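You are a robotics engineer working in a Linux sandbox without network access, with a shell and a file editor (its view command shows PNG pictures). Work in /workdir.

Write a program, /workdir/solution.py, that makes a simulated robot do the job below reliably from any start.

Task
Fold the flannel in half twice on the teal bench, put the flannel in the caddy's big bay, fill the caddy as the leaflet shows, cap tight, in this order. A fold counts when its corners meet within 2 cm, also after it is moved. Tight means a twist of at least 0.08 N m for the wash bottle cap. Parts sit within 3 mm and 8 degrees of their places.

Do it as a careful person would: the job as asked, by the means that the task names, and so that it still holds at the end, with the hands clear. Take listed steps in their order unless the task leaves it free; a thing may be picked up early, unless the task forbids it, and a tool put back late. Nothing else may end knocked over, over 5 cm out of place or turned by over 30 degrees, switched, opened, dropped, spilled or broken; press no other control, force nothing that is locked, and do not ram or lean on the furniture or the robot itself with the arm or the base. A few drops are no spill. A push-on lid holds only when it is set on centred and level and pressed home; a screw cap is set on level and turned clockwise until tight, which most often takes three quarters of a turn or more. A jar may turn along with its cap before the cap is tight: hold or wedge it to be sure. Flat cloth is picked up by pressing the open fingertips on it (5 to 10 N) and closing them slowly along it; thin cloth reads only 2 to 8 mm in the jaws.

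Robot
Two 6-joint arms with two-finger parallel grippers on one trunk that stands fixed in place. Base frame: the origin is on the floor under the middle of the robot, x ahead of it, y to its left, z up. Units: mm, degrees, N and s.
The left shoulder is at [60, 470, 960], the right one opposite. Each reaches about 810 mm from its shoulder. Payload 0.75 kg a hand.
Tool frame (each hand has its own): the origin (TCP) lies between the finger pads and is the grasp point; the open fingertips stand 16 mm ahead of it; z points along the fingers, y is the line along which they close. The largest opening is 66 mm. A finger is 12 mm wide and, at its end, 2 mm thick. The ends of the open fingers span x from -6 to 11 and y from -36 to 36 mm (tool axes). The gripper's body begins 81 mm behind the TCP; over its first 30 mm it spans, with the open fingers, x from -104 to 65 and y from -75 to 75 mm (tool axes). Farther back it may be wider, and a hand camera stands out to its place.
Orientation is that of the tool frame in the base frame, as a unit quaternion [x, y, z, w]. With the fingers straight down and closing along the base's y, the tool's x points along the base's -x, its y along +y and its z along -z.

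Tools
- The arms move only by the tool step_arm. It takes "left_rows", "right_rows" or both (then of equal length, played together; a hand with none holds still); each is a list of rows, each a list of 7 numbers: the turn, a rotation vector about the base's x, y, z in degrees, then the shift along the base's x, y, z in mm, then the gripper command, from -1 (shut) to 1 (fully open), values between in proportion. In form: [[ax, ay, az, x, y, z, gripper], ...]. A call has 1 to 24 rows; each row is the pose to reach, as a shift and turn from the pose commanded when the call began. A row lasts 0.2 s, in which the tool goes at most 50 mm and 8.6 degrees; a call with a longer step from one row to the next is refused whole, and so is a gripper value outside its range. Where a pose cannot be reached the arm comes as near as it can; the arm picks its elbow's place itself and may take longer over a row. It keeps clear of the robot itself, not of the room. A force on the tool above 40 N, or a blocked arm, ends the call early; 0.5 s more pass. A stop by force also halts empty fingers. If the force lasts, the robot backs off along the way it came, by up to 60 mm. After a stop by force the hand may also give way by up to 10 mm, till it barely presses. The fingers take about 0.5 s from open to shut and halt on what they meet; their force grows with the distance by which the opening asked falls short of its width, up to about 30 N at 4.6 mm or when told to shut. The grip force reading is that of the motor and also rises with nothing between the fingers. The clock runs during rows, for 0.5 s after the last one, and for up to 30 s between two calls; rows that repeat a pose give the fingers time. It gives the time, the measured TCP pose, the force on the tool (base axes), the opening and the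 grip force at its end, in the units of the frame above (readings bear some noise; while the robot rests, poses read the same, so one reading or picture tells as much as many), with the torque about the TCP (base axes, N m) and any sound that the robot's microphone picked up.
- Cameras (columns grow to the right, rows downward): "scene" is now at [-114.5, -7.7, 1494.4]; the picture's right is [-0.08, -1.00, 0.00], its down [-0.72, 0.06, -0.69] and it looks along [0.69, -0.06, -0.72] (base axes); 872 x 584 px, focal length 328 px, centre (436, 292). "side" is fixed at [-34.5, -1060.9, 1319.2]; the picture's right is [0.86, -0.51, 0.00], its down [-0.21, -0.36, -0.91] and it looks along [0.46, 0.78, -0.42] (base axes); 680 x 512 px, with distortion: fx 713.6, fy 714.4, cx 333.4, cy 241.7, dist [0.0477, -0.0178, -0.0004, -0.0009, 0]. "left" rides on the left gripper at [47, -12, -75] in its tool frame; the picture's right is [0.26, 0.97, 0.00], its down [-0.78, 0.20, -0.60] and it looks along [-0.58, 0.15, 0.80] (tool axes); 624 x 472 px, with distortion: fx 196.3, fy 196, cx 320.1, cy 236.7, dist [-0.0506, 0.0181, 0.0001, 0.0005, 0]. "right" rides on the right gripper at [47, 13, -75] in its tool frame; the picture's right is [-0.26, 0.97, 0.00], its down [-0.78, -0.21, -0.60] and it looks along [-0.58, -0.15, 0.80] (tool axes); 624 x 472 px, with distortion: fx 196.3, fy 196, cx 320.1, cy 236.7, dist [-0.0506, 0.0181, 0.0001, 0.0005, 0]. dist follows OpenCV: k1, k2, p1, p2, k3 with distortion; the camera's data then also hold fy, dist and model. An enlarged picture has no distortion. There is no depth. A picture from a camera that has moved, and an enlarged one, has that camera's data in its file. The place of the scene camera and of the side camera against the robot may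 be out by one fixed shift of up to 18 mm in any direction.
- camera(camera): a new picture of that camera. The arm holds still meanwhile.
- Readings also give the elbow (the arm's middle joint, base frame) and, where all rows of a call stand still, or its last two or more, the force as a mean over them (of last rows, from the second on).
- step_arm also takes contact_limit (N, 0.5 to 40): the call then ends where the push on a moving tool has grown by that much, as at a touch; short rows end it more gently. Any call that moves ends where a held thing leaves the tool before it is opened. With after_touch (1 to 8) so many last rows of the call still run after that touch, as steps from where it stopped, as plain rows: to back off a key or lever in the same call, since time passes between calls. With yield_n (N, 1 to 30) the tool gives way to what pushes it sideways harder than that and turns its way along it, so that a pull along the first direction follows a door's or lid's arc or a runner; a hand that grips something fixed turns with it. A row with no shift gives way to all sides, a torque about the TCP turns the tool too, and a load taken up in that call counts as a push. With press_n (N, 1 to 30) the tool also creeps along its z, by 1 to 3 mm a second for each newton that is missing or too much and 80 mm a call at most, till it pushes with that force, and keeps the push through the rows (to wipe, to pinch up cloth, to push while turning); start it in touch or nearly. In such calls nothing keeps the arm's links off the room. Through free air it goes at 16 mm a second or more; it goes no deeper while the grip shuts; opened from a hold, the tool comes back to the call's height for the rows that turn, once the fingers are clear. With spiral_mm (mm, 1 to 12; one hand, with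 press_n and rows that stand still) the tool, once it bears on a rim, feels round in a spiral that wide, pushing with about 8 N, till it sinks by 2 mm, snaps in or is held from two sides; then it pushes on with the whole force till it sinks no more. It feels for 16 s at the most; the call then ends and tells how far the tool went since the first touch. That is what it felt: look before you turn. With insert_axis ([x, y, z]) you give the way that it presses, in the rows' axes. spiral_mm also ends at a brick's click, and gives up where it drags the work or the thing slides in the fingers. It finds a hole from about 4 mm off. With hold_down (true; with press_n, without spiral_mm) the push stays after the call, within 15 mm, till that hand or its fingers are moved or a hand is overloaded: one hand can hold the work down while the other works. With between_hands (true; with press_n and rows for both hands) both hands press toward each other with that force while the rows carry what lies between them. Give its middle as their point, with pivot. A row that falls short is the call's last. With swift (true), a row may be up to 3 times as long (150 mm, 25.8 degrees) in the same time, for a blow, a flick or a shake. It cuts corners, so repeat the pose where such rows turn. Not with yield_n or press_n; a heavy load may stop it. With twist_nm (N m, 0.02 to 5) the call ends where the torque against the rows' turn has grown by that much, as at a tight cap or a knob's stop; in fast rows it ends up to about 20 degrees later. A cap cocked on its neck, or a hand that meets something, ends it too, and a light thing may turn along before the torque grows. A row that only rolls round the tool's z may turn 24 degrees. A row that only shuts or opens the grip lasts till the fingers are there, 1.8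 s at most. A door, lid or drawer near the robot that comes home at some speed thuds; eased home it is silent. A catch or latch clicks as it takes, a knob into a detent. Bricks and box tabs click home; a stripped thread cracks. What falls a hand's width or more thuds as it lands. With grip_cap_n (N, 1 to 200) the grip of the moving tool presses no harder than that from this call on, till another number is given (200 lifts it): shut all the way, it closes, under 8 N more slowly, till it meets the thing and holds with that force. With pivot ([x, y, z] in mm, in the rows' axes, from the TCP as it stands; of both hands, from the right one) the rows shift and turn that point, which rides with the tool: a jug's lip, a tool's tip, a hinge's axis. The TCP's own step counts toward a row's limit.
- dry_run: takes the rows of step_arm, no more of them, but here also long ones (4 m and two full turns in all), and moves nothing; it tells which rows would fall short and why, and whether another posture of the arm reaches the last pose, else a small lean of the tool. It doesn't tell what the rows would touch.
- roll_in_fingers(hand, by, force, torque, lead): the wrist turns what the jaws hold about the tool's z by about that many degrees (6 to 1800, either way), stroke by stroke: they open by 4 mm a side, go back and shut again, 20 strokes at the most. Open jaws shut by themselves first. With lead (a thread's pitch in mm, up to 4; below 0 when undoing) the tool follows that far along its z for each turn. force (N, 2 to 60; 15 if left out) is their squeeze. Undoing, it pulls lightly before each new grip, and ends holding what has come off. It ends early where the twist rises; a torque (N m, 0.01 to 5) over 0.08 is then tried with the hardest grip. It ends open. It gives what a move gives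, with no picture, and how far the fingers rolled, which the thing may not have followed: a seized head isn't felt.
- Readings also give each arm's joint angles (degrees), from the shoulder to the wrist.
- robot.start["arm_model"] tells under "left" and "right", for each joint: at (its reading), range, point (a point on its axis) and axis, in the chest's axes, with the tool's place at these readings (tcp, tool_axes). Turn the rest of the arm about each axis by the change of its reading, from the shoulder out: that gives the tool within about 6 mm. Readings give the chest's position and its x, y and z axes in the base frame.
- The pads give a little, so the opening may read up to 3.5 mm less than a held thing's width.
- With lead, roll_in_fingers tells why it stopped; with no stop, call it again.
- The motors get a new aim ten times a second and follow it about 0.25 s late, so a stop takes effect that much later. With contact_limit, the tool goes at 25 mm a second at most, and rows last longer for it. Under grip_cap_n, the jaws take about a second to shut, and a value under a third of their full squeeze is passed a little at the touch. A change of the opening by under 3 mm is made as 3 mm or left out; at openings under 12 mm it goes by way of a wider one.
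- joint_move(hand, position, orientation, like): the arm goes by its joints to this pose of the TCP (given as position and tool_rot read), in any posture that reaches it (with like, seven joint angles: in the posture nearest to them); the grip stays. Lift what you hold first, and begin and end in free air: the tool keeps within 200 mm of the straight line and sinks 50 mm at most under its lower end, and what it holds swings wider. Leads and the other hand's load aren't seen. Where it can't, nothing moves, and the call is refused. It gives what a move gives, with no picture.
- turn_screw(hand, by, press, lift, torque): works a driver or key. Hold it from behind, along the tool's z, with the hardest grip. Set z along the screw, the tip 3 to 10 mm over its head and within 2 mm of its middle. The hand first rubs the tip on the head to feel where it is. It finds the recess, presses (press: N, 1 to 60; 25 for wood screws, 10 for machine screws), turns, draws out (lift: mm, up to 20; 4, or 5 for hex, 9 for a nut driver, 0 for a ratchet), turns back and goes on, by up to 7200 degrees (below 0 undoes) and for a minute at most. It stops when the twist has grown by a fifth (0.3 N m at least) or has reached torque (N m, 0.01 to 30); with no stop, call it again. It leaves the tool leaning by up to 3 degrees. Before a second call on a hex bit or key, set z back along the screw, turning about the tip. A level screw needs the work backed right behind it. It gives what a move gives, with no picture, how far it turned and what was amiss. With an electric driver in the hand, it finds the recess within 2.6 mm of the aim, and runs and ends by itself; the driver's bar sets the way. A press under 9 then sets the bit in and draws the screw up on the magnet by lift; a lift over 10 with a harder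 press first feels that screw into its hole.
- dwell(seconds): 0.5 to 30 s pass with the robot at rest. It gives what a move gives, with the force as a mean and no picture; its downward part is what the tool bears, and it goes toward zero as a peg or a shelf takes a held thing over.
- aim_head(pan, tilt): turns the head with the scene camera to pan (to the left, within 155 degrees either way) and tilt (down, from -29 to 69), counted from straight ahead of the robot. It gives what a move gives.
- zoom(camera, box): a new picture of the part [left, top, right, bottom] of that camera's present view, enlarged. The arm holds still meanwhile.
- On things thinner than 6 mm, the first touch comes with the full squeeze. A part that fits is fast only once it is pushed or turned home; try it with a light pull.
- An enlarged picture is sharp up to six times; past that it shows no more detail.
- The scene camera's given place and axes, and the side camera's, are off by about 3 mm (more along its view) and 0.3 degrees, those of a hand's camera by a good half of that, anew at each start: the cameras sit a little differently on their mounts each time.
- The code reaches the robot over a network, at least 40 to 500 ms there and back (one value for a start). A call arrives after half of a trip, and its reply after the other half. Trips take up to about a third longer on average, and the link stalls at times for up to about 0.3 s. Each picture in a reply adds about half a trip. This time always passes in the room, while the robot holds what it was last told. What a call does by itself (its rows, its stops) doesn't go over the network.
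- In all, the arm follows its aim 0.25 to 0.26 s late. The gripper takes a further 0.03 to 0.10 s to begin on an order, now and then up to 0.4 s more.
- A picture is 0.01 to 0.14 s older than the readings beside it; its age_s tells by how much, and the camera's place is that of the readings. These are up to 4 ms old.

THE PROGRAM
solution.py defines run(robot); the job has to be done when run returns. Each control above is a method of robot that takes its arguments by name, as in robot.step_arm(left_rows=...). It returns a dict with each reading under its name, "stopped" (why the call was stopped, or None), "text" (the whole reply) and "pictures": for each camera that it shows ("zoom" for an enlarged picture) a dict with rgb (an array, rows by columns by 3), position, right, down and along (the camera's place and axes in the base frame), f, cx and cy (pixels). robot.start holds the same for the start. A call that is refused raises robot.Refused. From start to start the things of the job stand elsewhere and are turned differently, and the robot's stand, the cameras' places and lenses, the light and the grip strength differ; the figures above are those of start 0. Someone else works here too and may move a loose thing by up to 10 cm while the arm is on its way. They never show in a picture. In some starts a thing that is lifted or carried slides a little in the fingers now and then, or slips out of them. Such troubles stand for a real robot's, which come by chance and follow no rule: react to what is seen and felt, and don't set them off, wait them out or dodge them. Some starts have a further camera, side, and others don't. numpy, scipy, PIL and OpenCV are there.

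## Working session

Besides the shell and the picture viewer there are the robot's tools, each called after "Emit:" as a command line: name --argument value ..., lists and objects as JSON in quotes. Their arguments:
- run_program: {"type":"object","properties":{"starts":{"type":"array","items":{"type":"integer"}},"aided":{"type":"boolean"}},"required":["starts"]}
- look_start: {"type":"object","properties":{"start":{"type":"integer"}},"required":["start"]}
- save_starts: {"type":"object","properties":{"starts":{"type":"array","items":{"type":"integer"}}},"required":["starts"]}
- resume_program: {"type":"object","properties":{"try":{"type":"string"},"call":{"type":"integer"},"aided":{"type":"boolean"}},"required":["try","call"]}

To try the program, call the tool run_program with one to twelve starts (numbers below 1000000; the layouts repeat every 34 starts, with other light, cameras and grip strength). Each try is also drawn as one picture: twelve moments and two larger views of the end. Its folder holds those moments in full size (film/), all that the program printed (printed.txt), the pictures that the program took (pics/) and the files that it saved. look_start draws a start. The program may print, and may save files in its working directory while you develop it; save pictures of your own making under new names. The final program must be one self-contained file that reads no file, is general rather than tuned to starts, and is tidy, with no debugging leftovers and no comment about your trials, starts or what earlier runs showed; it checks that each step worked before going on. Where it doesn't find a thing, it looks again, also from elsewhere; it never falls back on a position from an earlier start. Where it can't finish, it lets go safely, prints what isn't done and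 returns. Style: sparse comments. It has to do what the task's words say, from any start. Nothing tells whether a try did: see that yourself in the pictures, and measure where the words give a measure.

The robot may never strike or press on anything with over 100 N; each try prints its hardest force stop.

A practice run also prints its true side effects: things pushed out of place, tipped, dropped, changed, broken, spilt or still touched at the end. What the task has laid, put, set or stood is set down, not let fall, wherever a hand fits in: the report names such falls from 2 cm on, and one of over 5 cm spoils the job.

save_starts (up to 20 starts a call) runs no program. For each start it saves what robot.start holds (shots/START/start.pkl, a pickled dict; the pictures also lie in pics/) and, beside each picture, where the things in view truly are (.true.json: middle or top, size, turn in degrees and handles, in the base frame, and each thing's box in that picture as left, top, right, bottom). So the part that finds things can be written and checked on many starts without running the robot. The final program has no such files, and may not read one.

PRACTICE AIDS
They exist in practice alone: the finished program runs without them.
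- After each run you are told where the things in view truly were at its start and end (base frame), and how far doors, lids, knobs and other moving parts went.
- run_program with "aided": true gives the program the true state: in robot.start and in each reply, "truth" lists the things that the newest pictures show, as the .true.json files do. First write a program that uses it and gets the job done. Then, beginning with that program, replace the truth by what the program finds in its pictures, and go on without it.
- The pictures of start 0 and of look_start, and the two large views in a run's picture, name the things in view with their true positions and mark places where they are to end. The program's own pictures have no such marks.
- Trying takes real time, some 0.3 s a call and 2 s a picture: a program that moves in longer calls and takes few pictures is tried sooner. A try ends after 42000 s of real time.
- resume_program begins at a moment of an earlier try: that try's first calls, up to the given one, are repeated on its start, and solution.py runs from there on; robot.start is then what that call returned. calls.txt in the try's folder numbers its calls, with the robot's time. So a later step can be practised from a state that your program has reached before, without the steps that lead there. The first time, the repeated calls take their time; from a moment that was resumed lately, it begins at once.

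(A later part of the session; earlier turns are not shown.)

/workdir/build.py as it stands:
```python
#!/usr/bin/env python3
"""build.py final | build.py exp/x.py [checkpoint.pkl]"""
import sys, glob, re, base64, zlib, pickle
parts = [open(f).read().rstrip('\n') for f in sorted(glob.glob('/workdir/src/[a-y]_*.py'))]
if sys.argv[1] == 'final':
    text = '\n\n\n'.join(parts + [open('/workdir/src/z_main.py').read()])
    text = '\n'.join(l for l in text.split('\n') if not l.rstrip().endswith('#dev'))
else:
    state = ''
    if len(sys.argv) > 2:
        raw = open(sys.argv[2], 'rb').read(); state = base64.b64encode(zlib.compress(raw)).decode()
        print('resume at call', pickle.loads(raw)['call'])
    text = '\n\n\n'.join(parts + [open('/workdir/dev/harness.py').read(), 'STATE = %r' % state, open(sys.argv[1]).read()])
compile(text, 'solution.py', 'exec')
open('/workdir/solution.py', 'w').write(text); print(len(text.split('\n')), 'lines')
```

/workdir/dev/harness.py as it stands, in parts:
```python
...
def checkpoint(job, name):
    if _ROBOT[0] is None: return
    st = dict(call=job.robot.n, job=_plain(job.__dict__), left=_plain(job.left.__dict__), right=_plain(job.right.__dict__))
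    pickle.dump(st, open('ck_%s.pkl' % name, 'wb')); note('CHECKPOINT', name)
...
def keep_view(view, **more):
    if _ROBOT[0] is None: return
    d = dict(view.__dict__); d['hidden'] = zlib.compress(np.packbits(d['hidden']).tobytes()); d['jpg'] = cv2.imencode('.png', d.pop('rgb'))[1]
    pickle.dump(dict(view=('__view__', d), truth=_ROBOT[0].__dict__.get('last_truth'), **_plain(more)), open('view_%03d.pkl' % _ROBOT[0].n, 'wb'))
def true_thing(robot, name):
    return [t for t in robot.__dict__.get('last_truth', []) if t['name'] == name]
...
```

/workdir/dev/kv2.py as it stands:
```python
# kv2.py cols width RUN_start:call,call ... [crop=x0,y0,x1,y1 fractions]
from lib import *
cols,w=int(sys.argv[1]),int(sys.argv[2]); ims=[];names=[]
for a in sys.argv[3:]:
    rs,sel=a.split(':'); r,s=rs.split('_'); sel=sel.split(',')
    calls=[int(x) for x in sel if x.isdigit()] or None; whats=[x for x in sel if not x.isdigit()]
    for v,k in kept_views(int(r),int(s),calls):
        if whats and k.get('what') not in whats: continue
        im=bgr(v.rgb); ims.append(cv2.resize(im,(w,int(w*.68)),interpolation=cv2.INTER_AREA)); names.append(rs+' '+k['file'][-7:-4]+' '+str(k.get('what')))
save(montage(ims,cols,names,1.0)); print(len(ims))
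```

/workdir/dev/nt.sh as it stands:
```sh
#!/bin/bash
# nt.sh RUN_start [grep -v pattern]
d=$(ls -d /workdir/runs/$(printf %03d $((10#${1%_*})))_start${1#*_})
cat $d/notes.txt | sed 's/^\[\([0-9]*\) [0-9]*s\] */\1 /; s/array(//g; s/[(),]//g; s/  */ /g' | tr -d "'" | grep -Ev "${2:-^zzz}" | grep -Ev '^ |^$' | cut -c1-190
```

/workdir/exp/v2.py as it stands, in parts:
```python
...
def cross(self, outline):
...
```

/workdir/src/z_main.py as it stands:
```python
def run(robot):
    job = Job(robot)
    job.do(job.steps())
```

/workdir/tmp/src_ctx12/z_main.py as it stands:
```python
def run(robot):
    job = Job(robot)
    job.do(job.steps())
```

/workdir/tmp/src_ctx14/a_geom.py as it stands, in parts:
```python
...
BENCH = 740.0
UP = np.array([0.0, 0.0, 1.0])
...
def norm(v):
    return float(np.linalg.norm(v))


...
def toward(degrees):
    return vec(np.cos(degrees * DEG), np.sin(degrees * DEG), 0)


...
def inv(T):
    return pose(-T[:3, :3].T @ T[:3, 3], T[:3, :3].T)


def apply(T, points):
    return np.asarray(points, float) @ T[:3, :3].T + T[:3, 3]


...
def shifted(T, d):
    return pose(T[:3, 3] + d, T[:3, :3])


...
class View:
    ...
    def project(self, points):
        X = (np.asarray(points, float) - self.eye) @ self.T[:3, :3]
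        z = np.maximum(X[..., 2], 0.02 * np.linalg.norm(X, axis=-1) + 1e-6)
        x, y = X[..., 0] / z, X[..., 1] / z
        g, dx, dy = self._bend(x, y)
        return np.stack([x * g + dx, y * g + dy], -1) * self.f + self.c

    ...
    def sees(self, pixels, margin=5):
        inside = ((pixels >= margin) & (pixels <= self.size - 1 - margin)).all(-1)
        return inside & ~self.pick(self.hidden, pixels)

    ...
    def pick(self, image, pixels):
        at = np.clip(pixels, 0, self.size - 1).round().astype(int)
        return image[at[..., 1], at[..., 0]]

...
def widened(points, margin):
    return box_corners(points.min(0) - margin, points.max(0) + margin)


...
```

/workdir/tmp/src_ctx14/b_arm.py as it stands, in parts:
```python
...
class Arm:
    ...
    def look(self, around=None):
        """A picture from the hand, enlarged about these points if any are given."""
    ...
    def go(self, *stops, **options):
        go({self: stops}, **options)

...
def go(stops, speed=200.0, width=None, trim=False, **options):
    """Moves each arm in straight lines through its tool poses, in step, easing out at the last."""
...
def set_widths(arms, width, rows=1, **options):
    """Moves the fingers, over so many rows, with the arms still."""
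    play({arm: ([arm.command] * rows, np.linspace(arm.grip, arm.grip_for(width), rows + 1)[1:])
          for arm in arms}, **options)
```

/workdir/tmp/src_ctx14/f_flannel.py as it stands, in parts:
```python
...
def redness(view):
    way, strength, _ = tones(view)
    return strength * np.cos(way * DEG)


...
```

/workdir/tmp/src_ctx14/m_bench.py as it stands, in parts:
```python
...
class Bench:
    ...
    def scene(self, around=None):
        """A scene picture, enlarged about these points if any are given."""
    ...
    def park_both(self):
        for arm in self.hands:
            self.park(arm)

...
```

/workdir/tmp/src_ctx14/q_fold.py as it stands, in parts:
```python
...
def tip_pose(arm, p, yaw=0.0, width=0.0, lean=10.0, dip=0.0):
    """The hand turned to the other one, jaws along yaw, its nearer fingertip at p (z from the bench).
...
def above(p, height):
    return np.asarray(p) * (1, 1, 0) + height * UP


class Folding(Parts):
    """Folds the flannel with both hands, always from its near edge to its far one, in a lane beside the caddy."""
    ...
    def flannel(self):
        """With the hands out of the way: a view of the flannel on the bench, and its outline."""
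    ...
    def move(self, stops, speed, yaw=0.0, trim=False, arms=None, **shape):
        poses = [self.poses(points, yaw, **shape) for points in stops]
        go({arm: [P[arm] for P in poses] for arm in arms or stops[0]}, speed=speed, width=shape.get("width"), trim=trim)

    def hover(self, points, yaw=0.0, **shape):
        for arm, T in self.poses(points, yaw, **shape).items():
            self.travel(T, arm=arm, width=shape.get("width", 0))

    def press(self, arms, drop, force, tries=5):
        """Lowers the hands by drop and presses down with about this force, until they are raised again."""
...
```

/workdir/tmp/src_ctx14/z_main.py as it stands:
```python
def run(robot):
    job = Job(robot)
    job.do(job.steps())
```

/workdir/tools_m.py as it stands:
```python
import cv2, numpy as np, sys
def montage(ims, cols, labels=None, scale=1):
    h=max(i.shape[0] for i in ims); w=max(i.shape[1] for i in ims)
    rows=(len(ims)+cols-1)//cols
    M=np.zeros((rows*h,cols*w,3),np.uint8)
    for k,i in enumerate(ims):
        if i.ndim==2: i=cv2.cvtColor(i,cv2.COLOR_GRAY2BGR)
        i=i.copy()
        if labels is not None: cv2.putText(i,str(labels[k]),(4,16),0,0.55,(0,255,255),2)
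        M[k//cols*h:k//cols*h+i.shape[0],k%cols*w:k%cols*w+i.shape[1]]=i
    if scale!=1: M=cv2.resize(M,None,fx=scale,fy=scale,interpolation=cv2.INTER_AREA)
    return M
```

```bash
cd /workdir && cat > exp/m6_base.py <<'EOF'
def line_near(view, guess, ahead, within):
    steps = np.arange(-within - 8, within + 8.1, 0.5)
    pixels = view.project(guess + steps[:, None, None] * ahead + np.arange(-12, 13)[:, None] * np.cross(UP, ahead))
    red = np.ma.masked_array(view.pick(redness(view), pixels), ~view.sees(pixels, 1))
    profile = np.ma.median(np.ma.masked_less(red, 0.1), 1)
    dips = ndimage.gaussian_filter1d((np.ma.median(profile) - profile).filled(0), 4) * (np.abs(steps) <= within)
    near = (dips > dips.max() / 2) & (np.abs(steps - steps[dips.argmax()]) < 8)
    return guess + ahead * steps[near].mean() if dips.max() > 0.12 else guess

def layers(job, what, around):
    keep_view(job.scene(widened(around, 60)), what=what)
    A, D, C, B = np.array(true_thing(job.robot, 'flannel')[0]['own_corners'])
    r = lambda v: np.round(v).astype(int).tolist()
    print(what, 'A', r(A - B), 'D', r(D - B), 'C', r(C - B), 'top', true_thing(job.robot, 'flannel')[0]['top_z'] - BENCH, 'w', job.left.width, job.right.width)

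def poses(self, points, yaw=0.0, share=25.0, **shape):
    poses = {arm: tip_pose(arm, p, yaw, **shape) for arm, p in points.items()}
    if len(points) == 2 and norm(points[self.left] - points[self.right]) < 200:
        total = 64 + max(100 - norm(points[self.left] - points[self.right]), 0) * 0.5
        poses[self.right] = tip_pose(self.right, points[self.right], yaw, lean=SHARE, **shape)
        lean = np.degrees(np.arcsin(poses[self.right][:3, 2] @ toward(yaw + 90)))
        poses[self.left] = tip_pose(self.left, points[self.left], yaw, lean=max(total - lean, 20), **shape)
    return poses
Folding.poses = poses

def experiment(job):
    view, outline = job.flannel()
    L, R = job.hands
    yaw, c = outline.yaw, outline.corners
    ahead = toward(yaw)
    local = apply(inv(outline.T), outline.points)
    across = local[np.abs(local[:, 0]) < 22, 1]
    mids = {L: apply(outline.T, (0, across.max() - INSETS[0], 3)), R: apply(outline.T, (0, across.min() + INSETS[1], 3))}
    mids = {a: line_near(view, m, ahead, 25) for a, m in mids.items()}
    width = WIDTH
    at = lambda h: {arm: above(m - ahead * width / 2, h) for arm, m in mids.items()}
    job.hover(at(30), yaw, width=width)
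    job.move([at(16)], 40, yaw, True, width=width)
    for a in job.hands:
        mids[a] = line_near(a.look(widened(mids[a][None], 40)), mids[a], ahead, 14)
    job.move([at(10)], 40, yaw, True, width=width)
    job.press(job.hands, 9, FORCE)
    print('spacing', np.ptp(across), mids[L] - mids[R])
    set_widths(job.hands, PART, 5)
    for a in job.hands: a.push = 0.0
    go({a: [shifted(a.aim, RAISE * UP)] for a in job.hands}, speed=30)
    set_widths(job.hands, 0, 5)
    layers(job, 'pinched', np.array(list(mids.values())))
    job.move([{a: above(m, h) for a, m in mids.items()} for h in (60, 160)], 80, yaw)
    layers(job, 'lifted', c)
    at = lambda dx, h: {a: above(m + toward(0) * dx, h) for a, m in mids.items()}
    job.move([at(115, 155)], 80, yaw, dip=15)
    job.move([at(100, 143), at(45, 118)], 90, yaw, dip=15)
    job.move([at(-10, 70)], 70, yaw, dip=20)
    job.move([at(-65, 12)], 70, yaw, dip=25)
    set_widths(job.hands, 20, 2)
    job.move([at(-75, 25), at(-60, 70)], 60, yaw, dip=15, width=20)
    job.park_both()
    layers(job, 'laid', c)
    checkpoint(job, 'fold2')
EOF
(echo "WIDTH, FORCE, PART, RAISE, INSETS, SHARE = 52, 10, 31, 8, (16, 52), 35"; cat exp/m6_base.py) > exp/m6.py && ./build.py exp/m6.py runs/107_start62/ck_turned.pkl
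```

```text
resume at call 79
2385 lines
```

Emit:
resume_program --try "107_start62" --call 79 --aided true

```text
start 62: the program ran to its end; ended at 236 s after 27 calls; force stops 0; side effects: none; picture: runs/114_start62/film.png
truly, at the start (base frame, mm): flannel middle [492.0, 115.0, 741.0], its own corners [[315.0, 249.0, 741.0], [357.0, -50.0, 741.0], [658.0, -15.0, 741.0], [617.0, 285.0, 743.0]], 100% lying open; teal bench top [620.0, -20.0, 740.0], turned -90.0 degrees; caddy's big bay top [551.0, -170.0, 748.0], turned -90.0 degrees; velvet record brush middle [347.0, -338.0, 758.0], turned -91.0 degrees; record wash bottle middle [290.0, -314.0, 780.0], turned -92.0 degrees; record weight middle [469.0, -522.0, 758.0], turned 115.0 degrees; spindle adapter middle [569.0, -467.0, 749.0], turned 72.0 degrees; spindle adapter middle [639.0, -420.0, 749.0], turned 13.0 degrees; stylus brush middle [495.0, -317.0, 760.0], turned 131.0 degrees; wash bottle cap middle [448.0, -422.0, 749.0], turned 84.0 degrees; brush stand middle [595.0, -335.0, 749.0], turned 180.0 degrees; record care caddy middle [485.0, -170.0, 761.0], turned -90.0 degrees
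truly, at the end (base frame, mm): flannel middle [450.0, 19.0, 753.0], its own corners [[590.0, -14.0, 741.0], [321.0, -36.0, 741.0], [499.0, -2.0, 743.0], [511.0, -32.0, 753.0]], 30% lying open; teal bench top [620.0, -20.0, 740.0], turned -90.0 degrees; caddy's big bay top [551.0, -170.0, 748.0], turned -90.0 degrees; velvet record brush middle [347.0, -338.0, 758.0], turned -91.0 degrees; record wash bottle middle [290.0, -314.0, 780.0], turned -92.0 degrees; record weight middle [469.0, -522.0, 758.0], turned 115.0 degrees; spindle adapter middle [569.0, -467.0, 749.0], turned 72.0 degrees; spindle adapter middle [639.0, -420.0, 749.0], turned 13.0 degrees; stylus brush middle [495.0, -317.0, 760.0], turned 131.0 degrees; wash bottle cap middle [448.0, -422.0, 749.0], turned 84.0 degrees; brush stand middle [595.0, -335.0, 749.0], turned 180.0 degrees; record care caddy middle [485.0, -170.0, 761.0], turned -90.0 degrees
spacing 147.4329481573576 [-2.22 79.41  0.  ]
pinched A [18, 0, -3] D [-274, -3, -2] C [-266, -9, -1] top 27.0 w 0.0 1.6
lifted A [145, 18, -20] D [-147, 15, -19] C [-11, 32, -2] top 168.0 w 0.0 1.6
laid A [79, 18, -12] D [-190, -4, -12] C [-12, 30, -10] top 52.0 w 20.0 20.0
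```

```bash
cd /workdir && (echo "WIDTH, FORCE, PART, RAISE, INSETS, SHARE = 54, 17, 31, 8, (22, 42), 30"; cat exp/m6_base.py) > exp/m6.py && ./build.py exp/m6.py runs/107_start62/ck_turned.pkl
```

```text
resume at call 79
2385 lines
```

Emit:
resume_program --try "107_start62" --call 79 --aided true

```text
start 62: the program ran to its end; ended at 237 s after 27 calls; force stops 0; side effects: none; picture: runs/115_start62/film.png
truly, at the start (base frame, mm): flannel middle [492.0, 115.0, 741.0], its own corners [[315.0, 249.0, 741.0], [357.0, -50.0, 741.0], [658.0, -15.0, 741.0], [617.0, 285.0, 743.0]], 100% lying open; teal bench top [620.0, -20.0, 740.0], turned -90.0 degrees; caddy's big bay top [551.0, -170.0, 748.0], turned -90.0 degrees; velvet record brush middle [347.0, -338.0, 758.0], turned -91.0 degrees; record wash bottle middle [290.0, -314.0, 780.0], turned -92.0 degrees; record weight middle [469.0, -522.0, 758.0], turned 115.0 degrees; spindle adapter middle [569.0, -467.0, 749.0], turned 72.0 degrees; spindle adapter middle [639.0, -420.0, 749.0], turned 13.0 degrees; stylus brush middle [495.0, -317.0, 760.0], turned 131.0 degrees; wash bottle cap middle [448.0, -422.0, 749.0], turned 84.0 degrees; brush stand middle [595.0, -335.0, 749.0], turned 180.0 degrees; record care caddy middle [485.0, -170.0, 761.0], turned -90.0 degrees
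truly, at the end (base frame, mm): flannel middle [450.0, 78.0, 750.0], its own corners [[540.0, 92.0, 741.0], [424.0, 70.0, 741.0], [492.0, -39.0, 741.0], [520.0, -16.0, 741.0]], 34% lying open; teal bench top [620.0, -20.0, 740.0], turned -90.0 degrees; caddy's big bay top [551.0, -170.0, 748.0], turned -90.0 degrees; velvet record brush middle [347.0, -338.0, 758.0], turned -91.0 degrees; record wash bottle middle [290.0, -314.0, 780.0], turned -92.0 degrees; record weight middle [469.0, -522.0, 758.0], turned 115.0 degrees; spindle adapter middle [569.0, -467.0, 749.0], turned 72.0 degrees; spindle adapter middle [639.0, -420.0, 749.0], turned 13.0 degrees; stylus brush middle [495.0, -317.0, 760.0], turned 131.0 degrees; wash bottle cap middle [448.0, -422.0, 749.0], turned 84.0 degrees; brush stand middle [595.0, -335.0, 749.0], turned 180.0 degrees; record care caddy middle [485.0, -170.0, 761.0], turned -90.0 degrees
spacing 147.4329481573576 [-7.88 83.18  0.  ]
pinched A [12, -3, -3] D [-259, -19, -3] C [-257, -22, -2] top 25.0 w 1.6 8.8
lifted A [66, 101, -15] D [-87, 80, -15] C [-17, -20, 23] top 174.0 w 1.6 8.8
laid A [20, 108, 0] D [-96, 86, 0] C [-28, -23, 0] top 35.0 w 19.6 19.6
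```

```bash
cd /workdir/dev && python3 corners.py 104_58 104_81 104_62 104_82 | grep -v "patted\|pressed" | cut -c1-200; for s in 58 81 62 82; do echo == $s; ./nt.sh 104_$s | grep "pinched\|over \|STOP\|shut" | head -22 | cut -c1-150; done
```

```text
== 104_58
081 unrolled  A-B [1 2 4]  D-C [  1 -10  13]
086 flannel   A-B [1 2 4]  D-C [  1 -10  13]
098 flannel   A-B [1 5 7]  D-C [ 2 -9 12]
142 unrolled  A[ -1 6 2]       D[ 11 -57 18]    C[  9 -88  6]    zB 1 max 94 (2d 94)
147 flannel   A[ -1 6 2]       D[ 13 -56 17]    C[ 10 -87  7]    zB 1 max 94 (2d 94)
148 packet    A[ -1 6 2]       D[ 13 -56 17]    C[ 10 -87  7]    zB 1 max 94 (2d 94)
165 packet    A[ 0 7 1]        D[  5 -59 17]    C[  9 -83  5]    zB 2 max 90 (2d 90)
176 packet    A[ 0 7 2]        D[  6 -58 20]    C[ 10 -84  6]    zB 1 max 91 (2d 91)
196 packet    A[ 0 8 1]        D[  7 -60 20]    C[ 11 -85  5]    zB 2 max 93 (2d 93)
222 packet    A[ 1 8 1]        D[  4 -56 23]    C[ 12 -90  8]    zB 10 max 99 (2d 98)
230 packet    A[ 3 3 6]        D[  7 -51 18]    C[ 14 -94  5]    zB 10 max 98 (2d 98)
241 packet    A[ 5 4 2]        D[  8 -51 17]    C[ 14 -96  6]    zB 9 max 100 (2d 100)
418 packet    A[ 5 4 2]        D[  9 -51 17]    C[ 15 -95  6]    zB 9 max 100 (2d 100)
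== 104_81
071 unrolled  A-B [-1  2  1]  D-C [-17 -15  17]
076 flannel   A-B [-1  2  1]  D-C [-17 -15  17]
088 flannel   A-B [-1  2  1]  D-C [-23  -7  14]
127 unrolled  A[ 16 -2 0]      D[ -22  2  2]    C[ 4 2 22]       zB 1 max 39 (2d 39)
132 flannel   A[ 16 -2 0]      D[ -22  2  2]    C[ 4 2 22]       zB 1 max 39 (2d 39)
133 packet    A[ 16 -2 0]      D[ -22  2  2]    C[ 4 2 22]       zB 1 max 39 (2d 39)
153 packet    A[ 16 -2 0]      D[ -22  1  2]    C[ 5 1 22]       zB 1 max 37 (2d 37)
164 packet    A[ 17 -3 0]      D[ -21  1  1]    C[ 7 1 21]       zB 1 max 38 (2d 38)
181 packet    A[ 16 -2 0]      D[ -21  1  1]    C[ 6 1 21]       zB 1 max 37 (2d 37)
207 packet    A[ 15 1 0]       D[ -5 26 0]      C[ 4 5 18]       zB 9 max 32 (2d 32)
217 packet    A[ 14 0 1]       D[ -23  4 10]    C[ 3 -3 20]      zB 9 max 38 (2d 37)
228 packet    A[ 14 1 1]       D[ -23  6 10]    C[ 4 1 18]       zB 9 max 38 (2d 37)
410 packet    A[ 14 1 1]       D[ -23  6 10]    C[ 5 1 18]       zB 9 max 38 (2d 37)
== 104_62
061 unrolled  A-B [-4  1  8]  D-C [ -3 -14  12]
066 flannel   A-B [-4  1  8]  D-C [ -3 -14  12]
078 flannel   A-B [-3  3  8]  D-C [ -3 -13  12]
117 unrolled  A[ -1 6 1]       D[ 0 12 2]       C[ 1 -8 23]      zB 1 max 29 (2d 20)
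124 flannel   A[ -1 6 1]       D[ 0 12 2]       C[ 1 -8 23]      zB 1 max 29 (2d 20)
125 packet    A[ -1 6 1]       D[ 0 12 2]       C[ 1 -8 23]      zB 1 max 29 (2d 20)
142 packet    A[ -1 6 1]       D[ 0 12 2]       C[ 4 -6 22]      zB 1 max 28 (2d 19)
153 packet    A[ 0 6 1]        D[ 1 11 2]       C[ 4 -5 21]      zB 1 max 25 (2d 17)
171 packet    A[ -1 6 1]       D[ 0 11 2]       C[ 4 -4 21]      zB 1 max 25 (2d 16)
197 packet    A[ 0 11 0]       D[ 0 11 2]       C[ 4 -9 21]      zB 9 max 30 (2d 21)
207 packet    A[ 0 3 -2]       D[ -2 3 0]       C[  2 -13 27]    zB 11 max 33 (2d 17)
218 packet    A[ -3 3 -2]      D[ -3 3 0]       C[ 4 -9 19]      zB 11 max 25 (2d 14)
413 packet    A[ -3 3 -2]      D[ -3 3 0]       C[ 4 -8 19]      zB 11 max 25 (2d 13)
== 104_82
071 unrolled  A-B [-10   1  16]  D-C [-20 -18  22]
076 flannel   A-B [-10   1  16]  D-C [-20 -18  22]
088 flannel   A-B [-7  2 15]  D-C [-26 -14  16]
143 flannel   A-B [-5  3 14]  D-C [-27 -14  22]
170 unrolled  A[ 7 1 1]        D[ -1 18 0]      C[ 3 -3 15]      zB 1 max 26 (2d 21)
175 flannel   A[ 7 1 1]        D[ -1 18 0]      C[ 3 -3 15]      zB 1 max 26 (2d 21)
176 packet    A[ 7 1 1]        D[ -1 18 0]      C[ 3 -3 15]      zB 1 max 26 (2d 21)
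194 packet    A[ 6 2 1]        D[ -1 17 0]      C[ 2 -3 16]      zB 1 max 26 (2d 20)
205 packet    A[ 7 1 1]        D[ -1 17 0]      C[ 2 -3 16]      zB 1 max 26 (2d 20)
223 packet    A[ 6 1 1]        D[ -2 18 0]      C[ 2 -2 15]      zB 1 max 25 (2d 20)
247 packet    A[ 8 2 1]        D[ -1 20 0]      C[ 8 -5 12]      zB 9 max 30 (2d 27)
256 packet    A[ 8 2 1]        D[ 1 14 0]       C[ 6 -5 15]      zB 9 max 25 (2d 19)
267 packet    A[ 8 2 1]        D[ 1 14 0]       C[ 7 -3 12]      zB 9 max 22 (2d 19)
438 packet    A[ 8 2 1]        D[ 1 14 0]       C[ 7 -3 12]      zB 9 max 22 (2d 19)
== 58
57 shut 3.40 2.80
58 pinched 2.20 2.70 []
66 TRUE over [[394 378 12] [401 81 12] [448 76 1] [441 378 3]] top 27.00 AB 48 DC 49 max 307
66 over [[-9.2 1.5] [6.6 -1.7]] -1.28 2.16
71 TRUE over [[389 381 13] [403 84 11] [445 76 1] [442 377 3]] top 27.00 AB 54 DC 44 max 310
71 over [[-0.8 -3.9] [5.3 -6.7]] 2.22 0.27
76 TRUE over [[391 382 12] [406 86 13] [445 75 1] [444 375 3]] top 29.00 AB 54 DC 42 max 312
76 over [[-1.6 -5.9] [3.7 -7.6]] 0.98 -0.09
105 shut 9.90 3.40
108 pinched 9.40 3.20 []
116 TRUE over [[447 67 3] [418 78 45] [413 81 15] [442 69 1]] top 45.00 AB 6 DC 31 max 52
116 over [[-16.3 -12.4] [-21.8 -5.9]] -17.57 -2.86
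121 TRUE over [[447 67 3] [395 78 49] [391 79 18] [442 69 2]] top 49.00 AB 5 DC 31 max 70
121 over [[-18.4 -4.8] [-16.5 -0.1]] -15.91 -0.53
126 TRUE over [[447 67 5] [377 78 46] [372 78 16] [442 69 2]] top 46.00 AB 6 DC 30 max 82
126 over [[-4.9 5.6] [9.0 9.2]] 3.10 3.88
131 TRUE over [[447 67 4] [382 82 47] [377 82 17] [442 69 2]] top 47.00 AB 6 DC 30 max 79
131 over [[-11.5 -9.0] [-14.2 -3.0]] -11.83 -1.59
136 TRUE over [[447 67 5] [367 81 47] [363 81 17] [442 69 2]] top 47.00 AB 6 DC 30 max 91
136 over [[-1.8 -3.4] [-5.2 3.6]] -6.56 1.04
404 STOP stopped in row 11 right hand: the torque grew by the amount asked; the commanded pose is now the measured one
404 STOPPED stopped in row 11 right hand: the torque grew by the amount asked; the commanded pose is now the measured one
== 81
47 shut 2.90 2.90
48 pinched 2.20 2.70 []
56 TRUE over [[393 378 13] [402 82 9] [444 79 1] [449 380 3]] top 26.00 AB 57 DC 43 max 304
56 over [[-20.4 5.1] [7.9 1.8]] -6.19 4.06
61 TRUE over [[379 384 14] [400 90 10] [441 77 1] [449 378 3]] top 29.00 AB 71 DC 44 max 313
61 over [[-5.7 -6.7] [-0.9 -8.9]] -3.34 -0.26
66 TRUE over [[375 383 14] [391 87 8] [447 81 1] [449 378 3]] top 26.00 AB 75 DC 57 max 311
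66 over [[-2.6 -7.0] [1.4 -7.4]] -0.61 -0.40
95 shut 9.10 4.80
98 pinched 8.30 4.60 []
106 TRUE over [[439 53 4] [415 96 27] [404 72 16] [444 67 2]] top 38.00 AB 15 DC 29 max 54
106 over [[-11.7 -6.0] [-7.4 -1.9]] -6.18 -0.94
111 TRUE over [[440 53 3] [407 95 28] [397 70 17] [444 68 3]] top 39.00 AB 16 DC 29 max 59
111 over [[-9.6 -5.6] [-5.7 -3.6]] -3.68 -1.49
116 TRUE over [[440 54 1] [400 94 28] [389 70 17] [444 68 1]] top 38.00 AB 15 DC 29 max 63
116 over [[-11.7 -0.3] [-2.8 0.0]] -3.14 0.03
121 TRUE over [[440 53 2] [397 94 28] [385 70 18] [444 68 1]] top 38.00 AB 16 DC 29 max 65
121 over [[-11.2 -0.2] [-2.1 0.1]] -2.52 0.08
395 STOP stopped in row 11 right hand: the torque grew by the amount asked; the commanded pose is now the measured one
395 STOPPED stopped in row 11 right hand: the torque grew by the amount asked; the commanded pose is now the measured one
403 STOP stopped in row 4 right hand: the torque grew by the amount asked; the commanded pose is now the measured one
403 STOPPED stopped in row 4 right hand: the torque grew by the amount asked; the commanded pose is now the measured one
== 62
41 shut 2.40 2.40
42 pinched 2.40 2.40 []
50 TRUE over [[420 268 9] [432 -22 14] [474 -30 1] [470 271 3]] top 28.00 AB 50 DC 45 max 303
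50 over [[-17.9 3.6] [7.0 0.7]] -5.35 3.53
55 TRUE over [[407 272 11] [431 -16 15] [474 -30 1] [470 271 3]] top 28.00 AB 64 DC 47 max 310
55 over [[-2.3 -6.0] [4.4 -8.1]] 1.00 0.08
88 STOP stopped in row 2 left hand: the held thing left the tool; the commanded pose is now the measured one
88 STOPPED stopped in row 2 left hand: the held thing left the tool; the commanded pose is now the measured one
96 shut 6.80 3.20
99 pinched 4.40 3.20 []
107 TRUE over [[475 -18 5] [441 -15 44] [435 -18 15] [470 -19 2]] top 44.00 AB 6 DC 30 max 52
107 over [[-0.3 -7.2] [1.6 -2.9]] 2.89 -1.12
112 TRUE over [[475 -18 3] [443 -17 44] [437 -20 15] [470 -19 2]] top 44.00 AB 5 DC 30 max 52
112 over [[-7.0 -2.2] [1.7 0.2]] 1.16 0.17
268 STOP stopped in row 4 right hand: the held thing left the tool; the commanded pose is now the measured one
268 STOPPED stopped in row 4 right hand: the held thing left the tool; the commanded pose is now the measured one
399 STOP stopped in row 14 right hand: the torque grew by the amount asked; the commanded pose is now the measured one
399 STOPPED stopped in row 14 right hand: the torque grew by the amount asked; the commanded pose is now the measured one
406 STOP stopped in row 4 right hand: the torque grew by the amount asked; the commanded pose is now the measured one
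406 STOPPED stopped in row 4 right hand: the torque grew by the amount asked; the commanded pose is now the measured one
== 82
51 shut 2.50 2.90
52 pinched 2.50 2.90 []
60 TRUE over [[394 281 15] [396 -17 14] [444 -21 1] [445 280 2]] top 28.00 AB 53 DC 50 max 306
60 over [[-11.0 0.2] [3.0 -1.5]] -4.02 1.74
65 TRUE over [[387 283 16] [392 -14 13] [444 -21 1] [445 280 2]] top 28.00 AB 60 DC 54 max 310
65 over [[-1.8 -5.2] [1.3 -7.0]] -0.22 -0.28
97 STOP stopped in row 1 left hand: the held thing left the tool; the commanded pose is now the measured one
97 STOPPED stopped in row 1 left hand: the held thing left the tool; the commanded pose is now the measured one
104 STOP stopped in row 3 left hand: the held thing left the tool; the commanded pose is now the measured one
104 STOPPED stopped in row 3 left hand: the held thing left the tool; the commanded pose is now the measured one
111 STOP stopped in row 2 left hand: the held thing left the tool; the commanded pose is now the measured one
111 STOPPED stopped in row 2 left hand: the held thing left the tool; the commanded pose is now the measured one
118 STOP stopped in row 2 left hand: the force on the tool passed its limit at 47 N the readings are from after the stop; the commanded pose is now th
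118 STOPPED stopped in row 2 left hand: the force on the tool passed its limit at 47 N the readings are from after the stop; the commanded pose is now
125 STOP stopped in row 2 left hand: the force on the tool passed its limit at 51 N the readings are from after the stop; the commanded pose is now th
125 STOPPED stopped in row 2 left hand: the force on the tool passed its limit at 51 N the readings are from after the stop; the commanded pose is now
132 STOP stopped in row 1 left hand: the force on the tool passed its limit at 50 N the readings are from after the stop; the commanded pose is now th
132 STOPPED stopped in row 1 left hand: the force on the tool passed its limit at 50 N the readings are from after the stop; the commanded pose is now
<run_path>.Trouble: the flannel could not be pinched up
153 shut 9.80 4.30
156 pinched 9.40 3.40 []
164 TRUE over [[444 -37 11] [412 0 43] [404 -26 18] [443 -32 2]] top 43.00 AB 10 DC 37 max 61
```

```bash
cd /workdir/dev && cat lib.py | head -40; grep -n "PAGE\|def spot_leaflet" -A3 ../src/e_room.py | head -50; python3 - <<'EOF'
import json,glob
import numpy as np
rows=[]
for s in range(34):
    f=glob.glob('/workdir/shots/%d/pics/*scene*.true.json'%s)
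    T=json.load(open(f[0])); T=T if isinstance(T,list) else T.get('things',T)
    d={t['name']:t for t in T}
    c=d['record care caddy']['centre']; P=np.array(d['flannel']['own_corners']); m=P.mean(0)
    v=P[3]+P[2]-P[0]-P[1]
    rows.append((c[0],c[1],s,m[0],m[1],np.degrees(np.arctan2(v[1],v[0]))))
for r in sorted(rows): print('caddy %d %d  s%d: (%.0f,%.0f) yaw %.0f'%r, end=' | ')
EOF
```

```text
import sys,glob,os,json,pickle,time
sys.path.insert(0,'/workdir')
from tools_m import montage
for _f in sorted(glob.glob('/workdir/src/[a-y]_*.py')): exec(compile(open(_f).read(),_f,'exec'))
np.set_printoptions(linewidth=200,suppress=True,precision=2)
def load_pic(path):
    d=json.load(open(path[:-4]+'.json')); d['rgb']=np.ascontiguousarray(cv2.imread(path)[...,::-1]); return d
def shot(k): return pickle.load(open(f'/workdir/shots/{k}/start.pkl','rb'))
def truth(k):
    T={}
    for f in glob.glob(f'/workdir/shots/{k}/pics/*.true.json'):
        for th in json.load(open(f))['things']: T[(th['name'],tuple(th.get('centre',th.get('top'))))]=th
    return list(T.values())
def save(im,name='a'): cv2.imwrite(f'/workdir/tmp/{name}.png',im)
def bgr(a): return np.ascontiguousarray(np.clip(a,0,255).astype(np.uint8)[...,::-1])
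def dots(view,px,K=2,box=None,im=None,col=(255,255,255)):
    box=np.array(box if box is not None else [0,0,*view.size]).astype(int)
    if im is None: im=cv2.resize(bgr(view.rgb[box[1]:box[3],box[0]:box[2]]),None,fx=K,fy=K,interpolation=cv2.INTER_CUBIC)
    for u in px: cv2.circle(im,tuple(int(a) for a in (u-box[:2]+.5)*K),1,col,-1)
    return im
def note(*a): print(*a)
def load_log(run):
    d=glob.glob(f'/workdir/runs/{run:03d}_*')[0]
    return d,pickle.load(open(d+'/log.pkl','rb'))
def keep_view(*a,**k): pass
def checkpoint(*a): pass
def cloth_note(*a,**k): pass
class Fake:
    pass
def run_dir(run,start=None): return sorted(glob.glob(f'/workdir/runs/{run:03d}_*'+('start%d'%start if start is not None else '')))[0]
def kept_views(run,start=None,calls=None):
    """[(view, extras)] for keep_view() calls of a run"""
    d=run_dir(run,start); pics={}
    for f in glob.glob(d+'/pics/*.png'):
        j=json.load(open(f[:-4]+'.json')); pics[f]=j
    out=[]
    for f in sorted(glob.glob(d+'/view_*.pkl')):
        if calls is not None and int(f[-7:-4]) not in calls: continue
        k=pickle.load(open(f,'rb')); v=View.__new__(View); v.__dict__.update(k.pop('view')[1])
        if 'jpg' in v.__dict__:
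62:PAGE = box_corners((0, -210, 0), (0, 210, 297))
63-
64-
65:def spot_leaflet(view, caddy):
66-    """The pose of the page that leans behind the caddy, counted from the middle of its foot; None if it does not show."""
67-    plan = Plan(caddy[:2, 3] + (170, -300), caddy[:2, 3] + (400, 300), 3.0)
68-    _, strength, light = (plan.warp(view, BENCH, tone)[0] for tone in tones(view))
caddy 385 -70  s7: (397,269) yaw -1 | caddy 385 -70  s13: (402,223) yaw 10 | caddy 385 -70  s24: (401,285) yaw 17 | caddy 435 -170  s14: (454,184) yaw 23 | caddy 435 -120  s2: (474,174) yaw 7 | caddy 435 -120  s9: (470,219) yaw -4 | caddy 435 -120  s10: (416,229) yaw -7 | caddy 435 -120  s17: (458,264) yaw -5 | caddy 435 -120  s18: (418,204) yaw -4 | caddy 435 -120  s19: (418,197) yaw 13 | caddy 435 -120  s23: (459,169) yaw 6 | caddy 435 -120  s30: (438,258) yaw 14 | caddy 435 -120  s31: (464,218) yaw 5 | caddy 435 -120  s32: (439,231) yaw 20 | caddy 435 -70  s0: (426,274) yaw 19 | caddy 435 -20  s1: (460,306) yaw -2 | caddy 435 -20  s12: (399,318) yaw 7 | caddy 435 -20  s15: (409,347) yaw 0 | caddy 435 -20  s21: (440,313) yaw 11 | caddy 435 -20  s22: (452,355) yaw 9 | caddy 435 -20  s26: (485,334) yaw -1 | caddy 435 -20  s33: (453,275) yaw 0 | caddy 485 -170  s8: (468,141) yaw 15 | caddy 485 -170  s16: (506,164) yaw -10 | caddy 485 -170  s25: (518,168) yaw -8 | caddy 485 -170  s28: (487,118) yaw 7 | caddy 485 -120  s27: (483,254) yaw 8 | caddy 485 -70  s3: (486,264) yaw -10 | caddy 485 -70  s4: (514,261) yaw -8 | caddy 485 -70  s6: (487,289) yaw 5 | caddy 485 -70  s11: (486,267) yaw -9 | caddy 485 -70  s20: (498,266) yaw -2 | caddy 485 -70  s29: (500,299) yaw -18 | caddy 535 -170  s5: (506,175) yaw 11 | 
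```

```bash
cd /workdir/dev && python3 kv2.py 3 520 113_62:line,pinched && python3 -c "
import cv2; a=cv2.imread('/workdir/tmp/a.png'); print(a.shape)"; sed -n 60,82p ../src/e_room.py
```

```text
5
(706, 1560, 3)


PAGE = box_corners((0, -210, 0), (0, 210, 297))


def spot_leaflet(view, caddy):
    """The pose of the page that leans behind the caddy, counted from the middle of its foot; None if it does not show."""
    plan = Plan(caddy[:2, 3] + (170, -300), caddy[:2, 3] + (400, 300), 3.0)
    _, strength, light = (plan.warp(view, BENCH, tone)[0] for tone in tones(view))
    white = ndimage.binary_opening(closed((light > 0) & (strength > 0.12) & (strength < 0.45), 2), iterations=2)
    labels, count = ndimage.label(white)
    sizes = ndimage.sum(white, labels, range(count + 1))
    if sizes.max() < 1000:
        return None
    points = plan.xy[labels == sizes.argmax()]
    foot = np.array([points[points[:, 1] == y].min(0) for y in np.unique(points[:, 1])])
    lines = [(np.sum(np.abs(foot @ toward(yaw)[:2] - near) < 4), yaw, near) for yaw in range(-20, 21)
             for near in [np.percentile(foot @ toward(yaw)[:2], 15) + 1]]
    _, yaw, near = max(lines)
    turn = flat_pose(0, 0, yaw)
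    local = points @ turn[:2, :2]
    end = local[local[:, 0] < near + 20, 1].min()
    return turn @ pose((near, end + 210, 0), rot((0, 27 * DEG, 0)))
```

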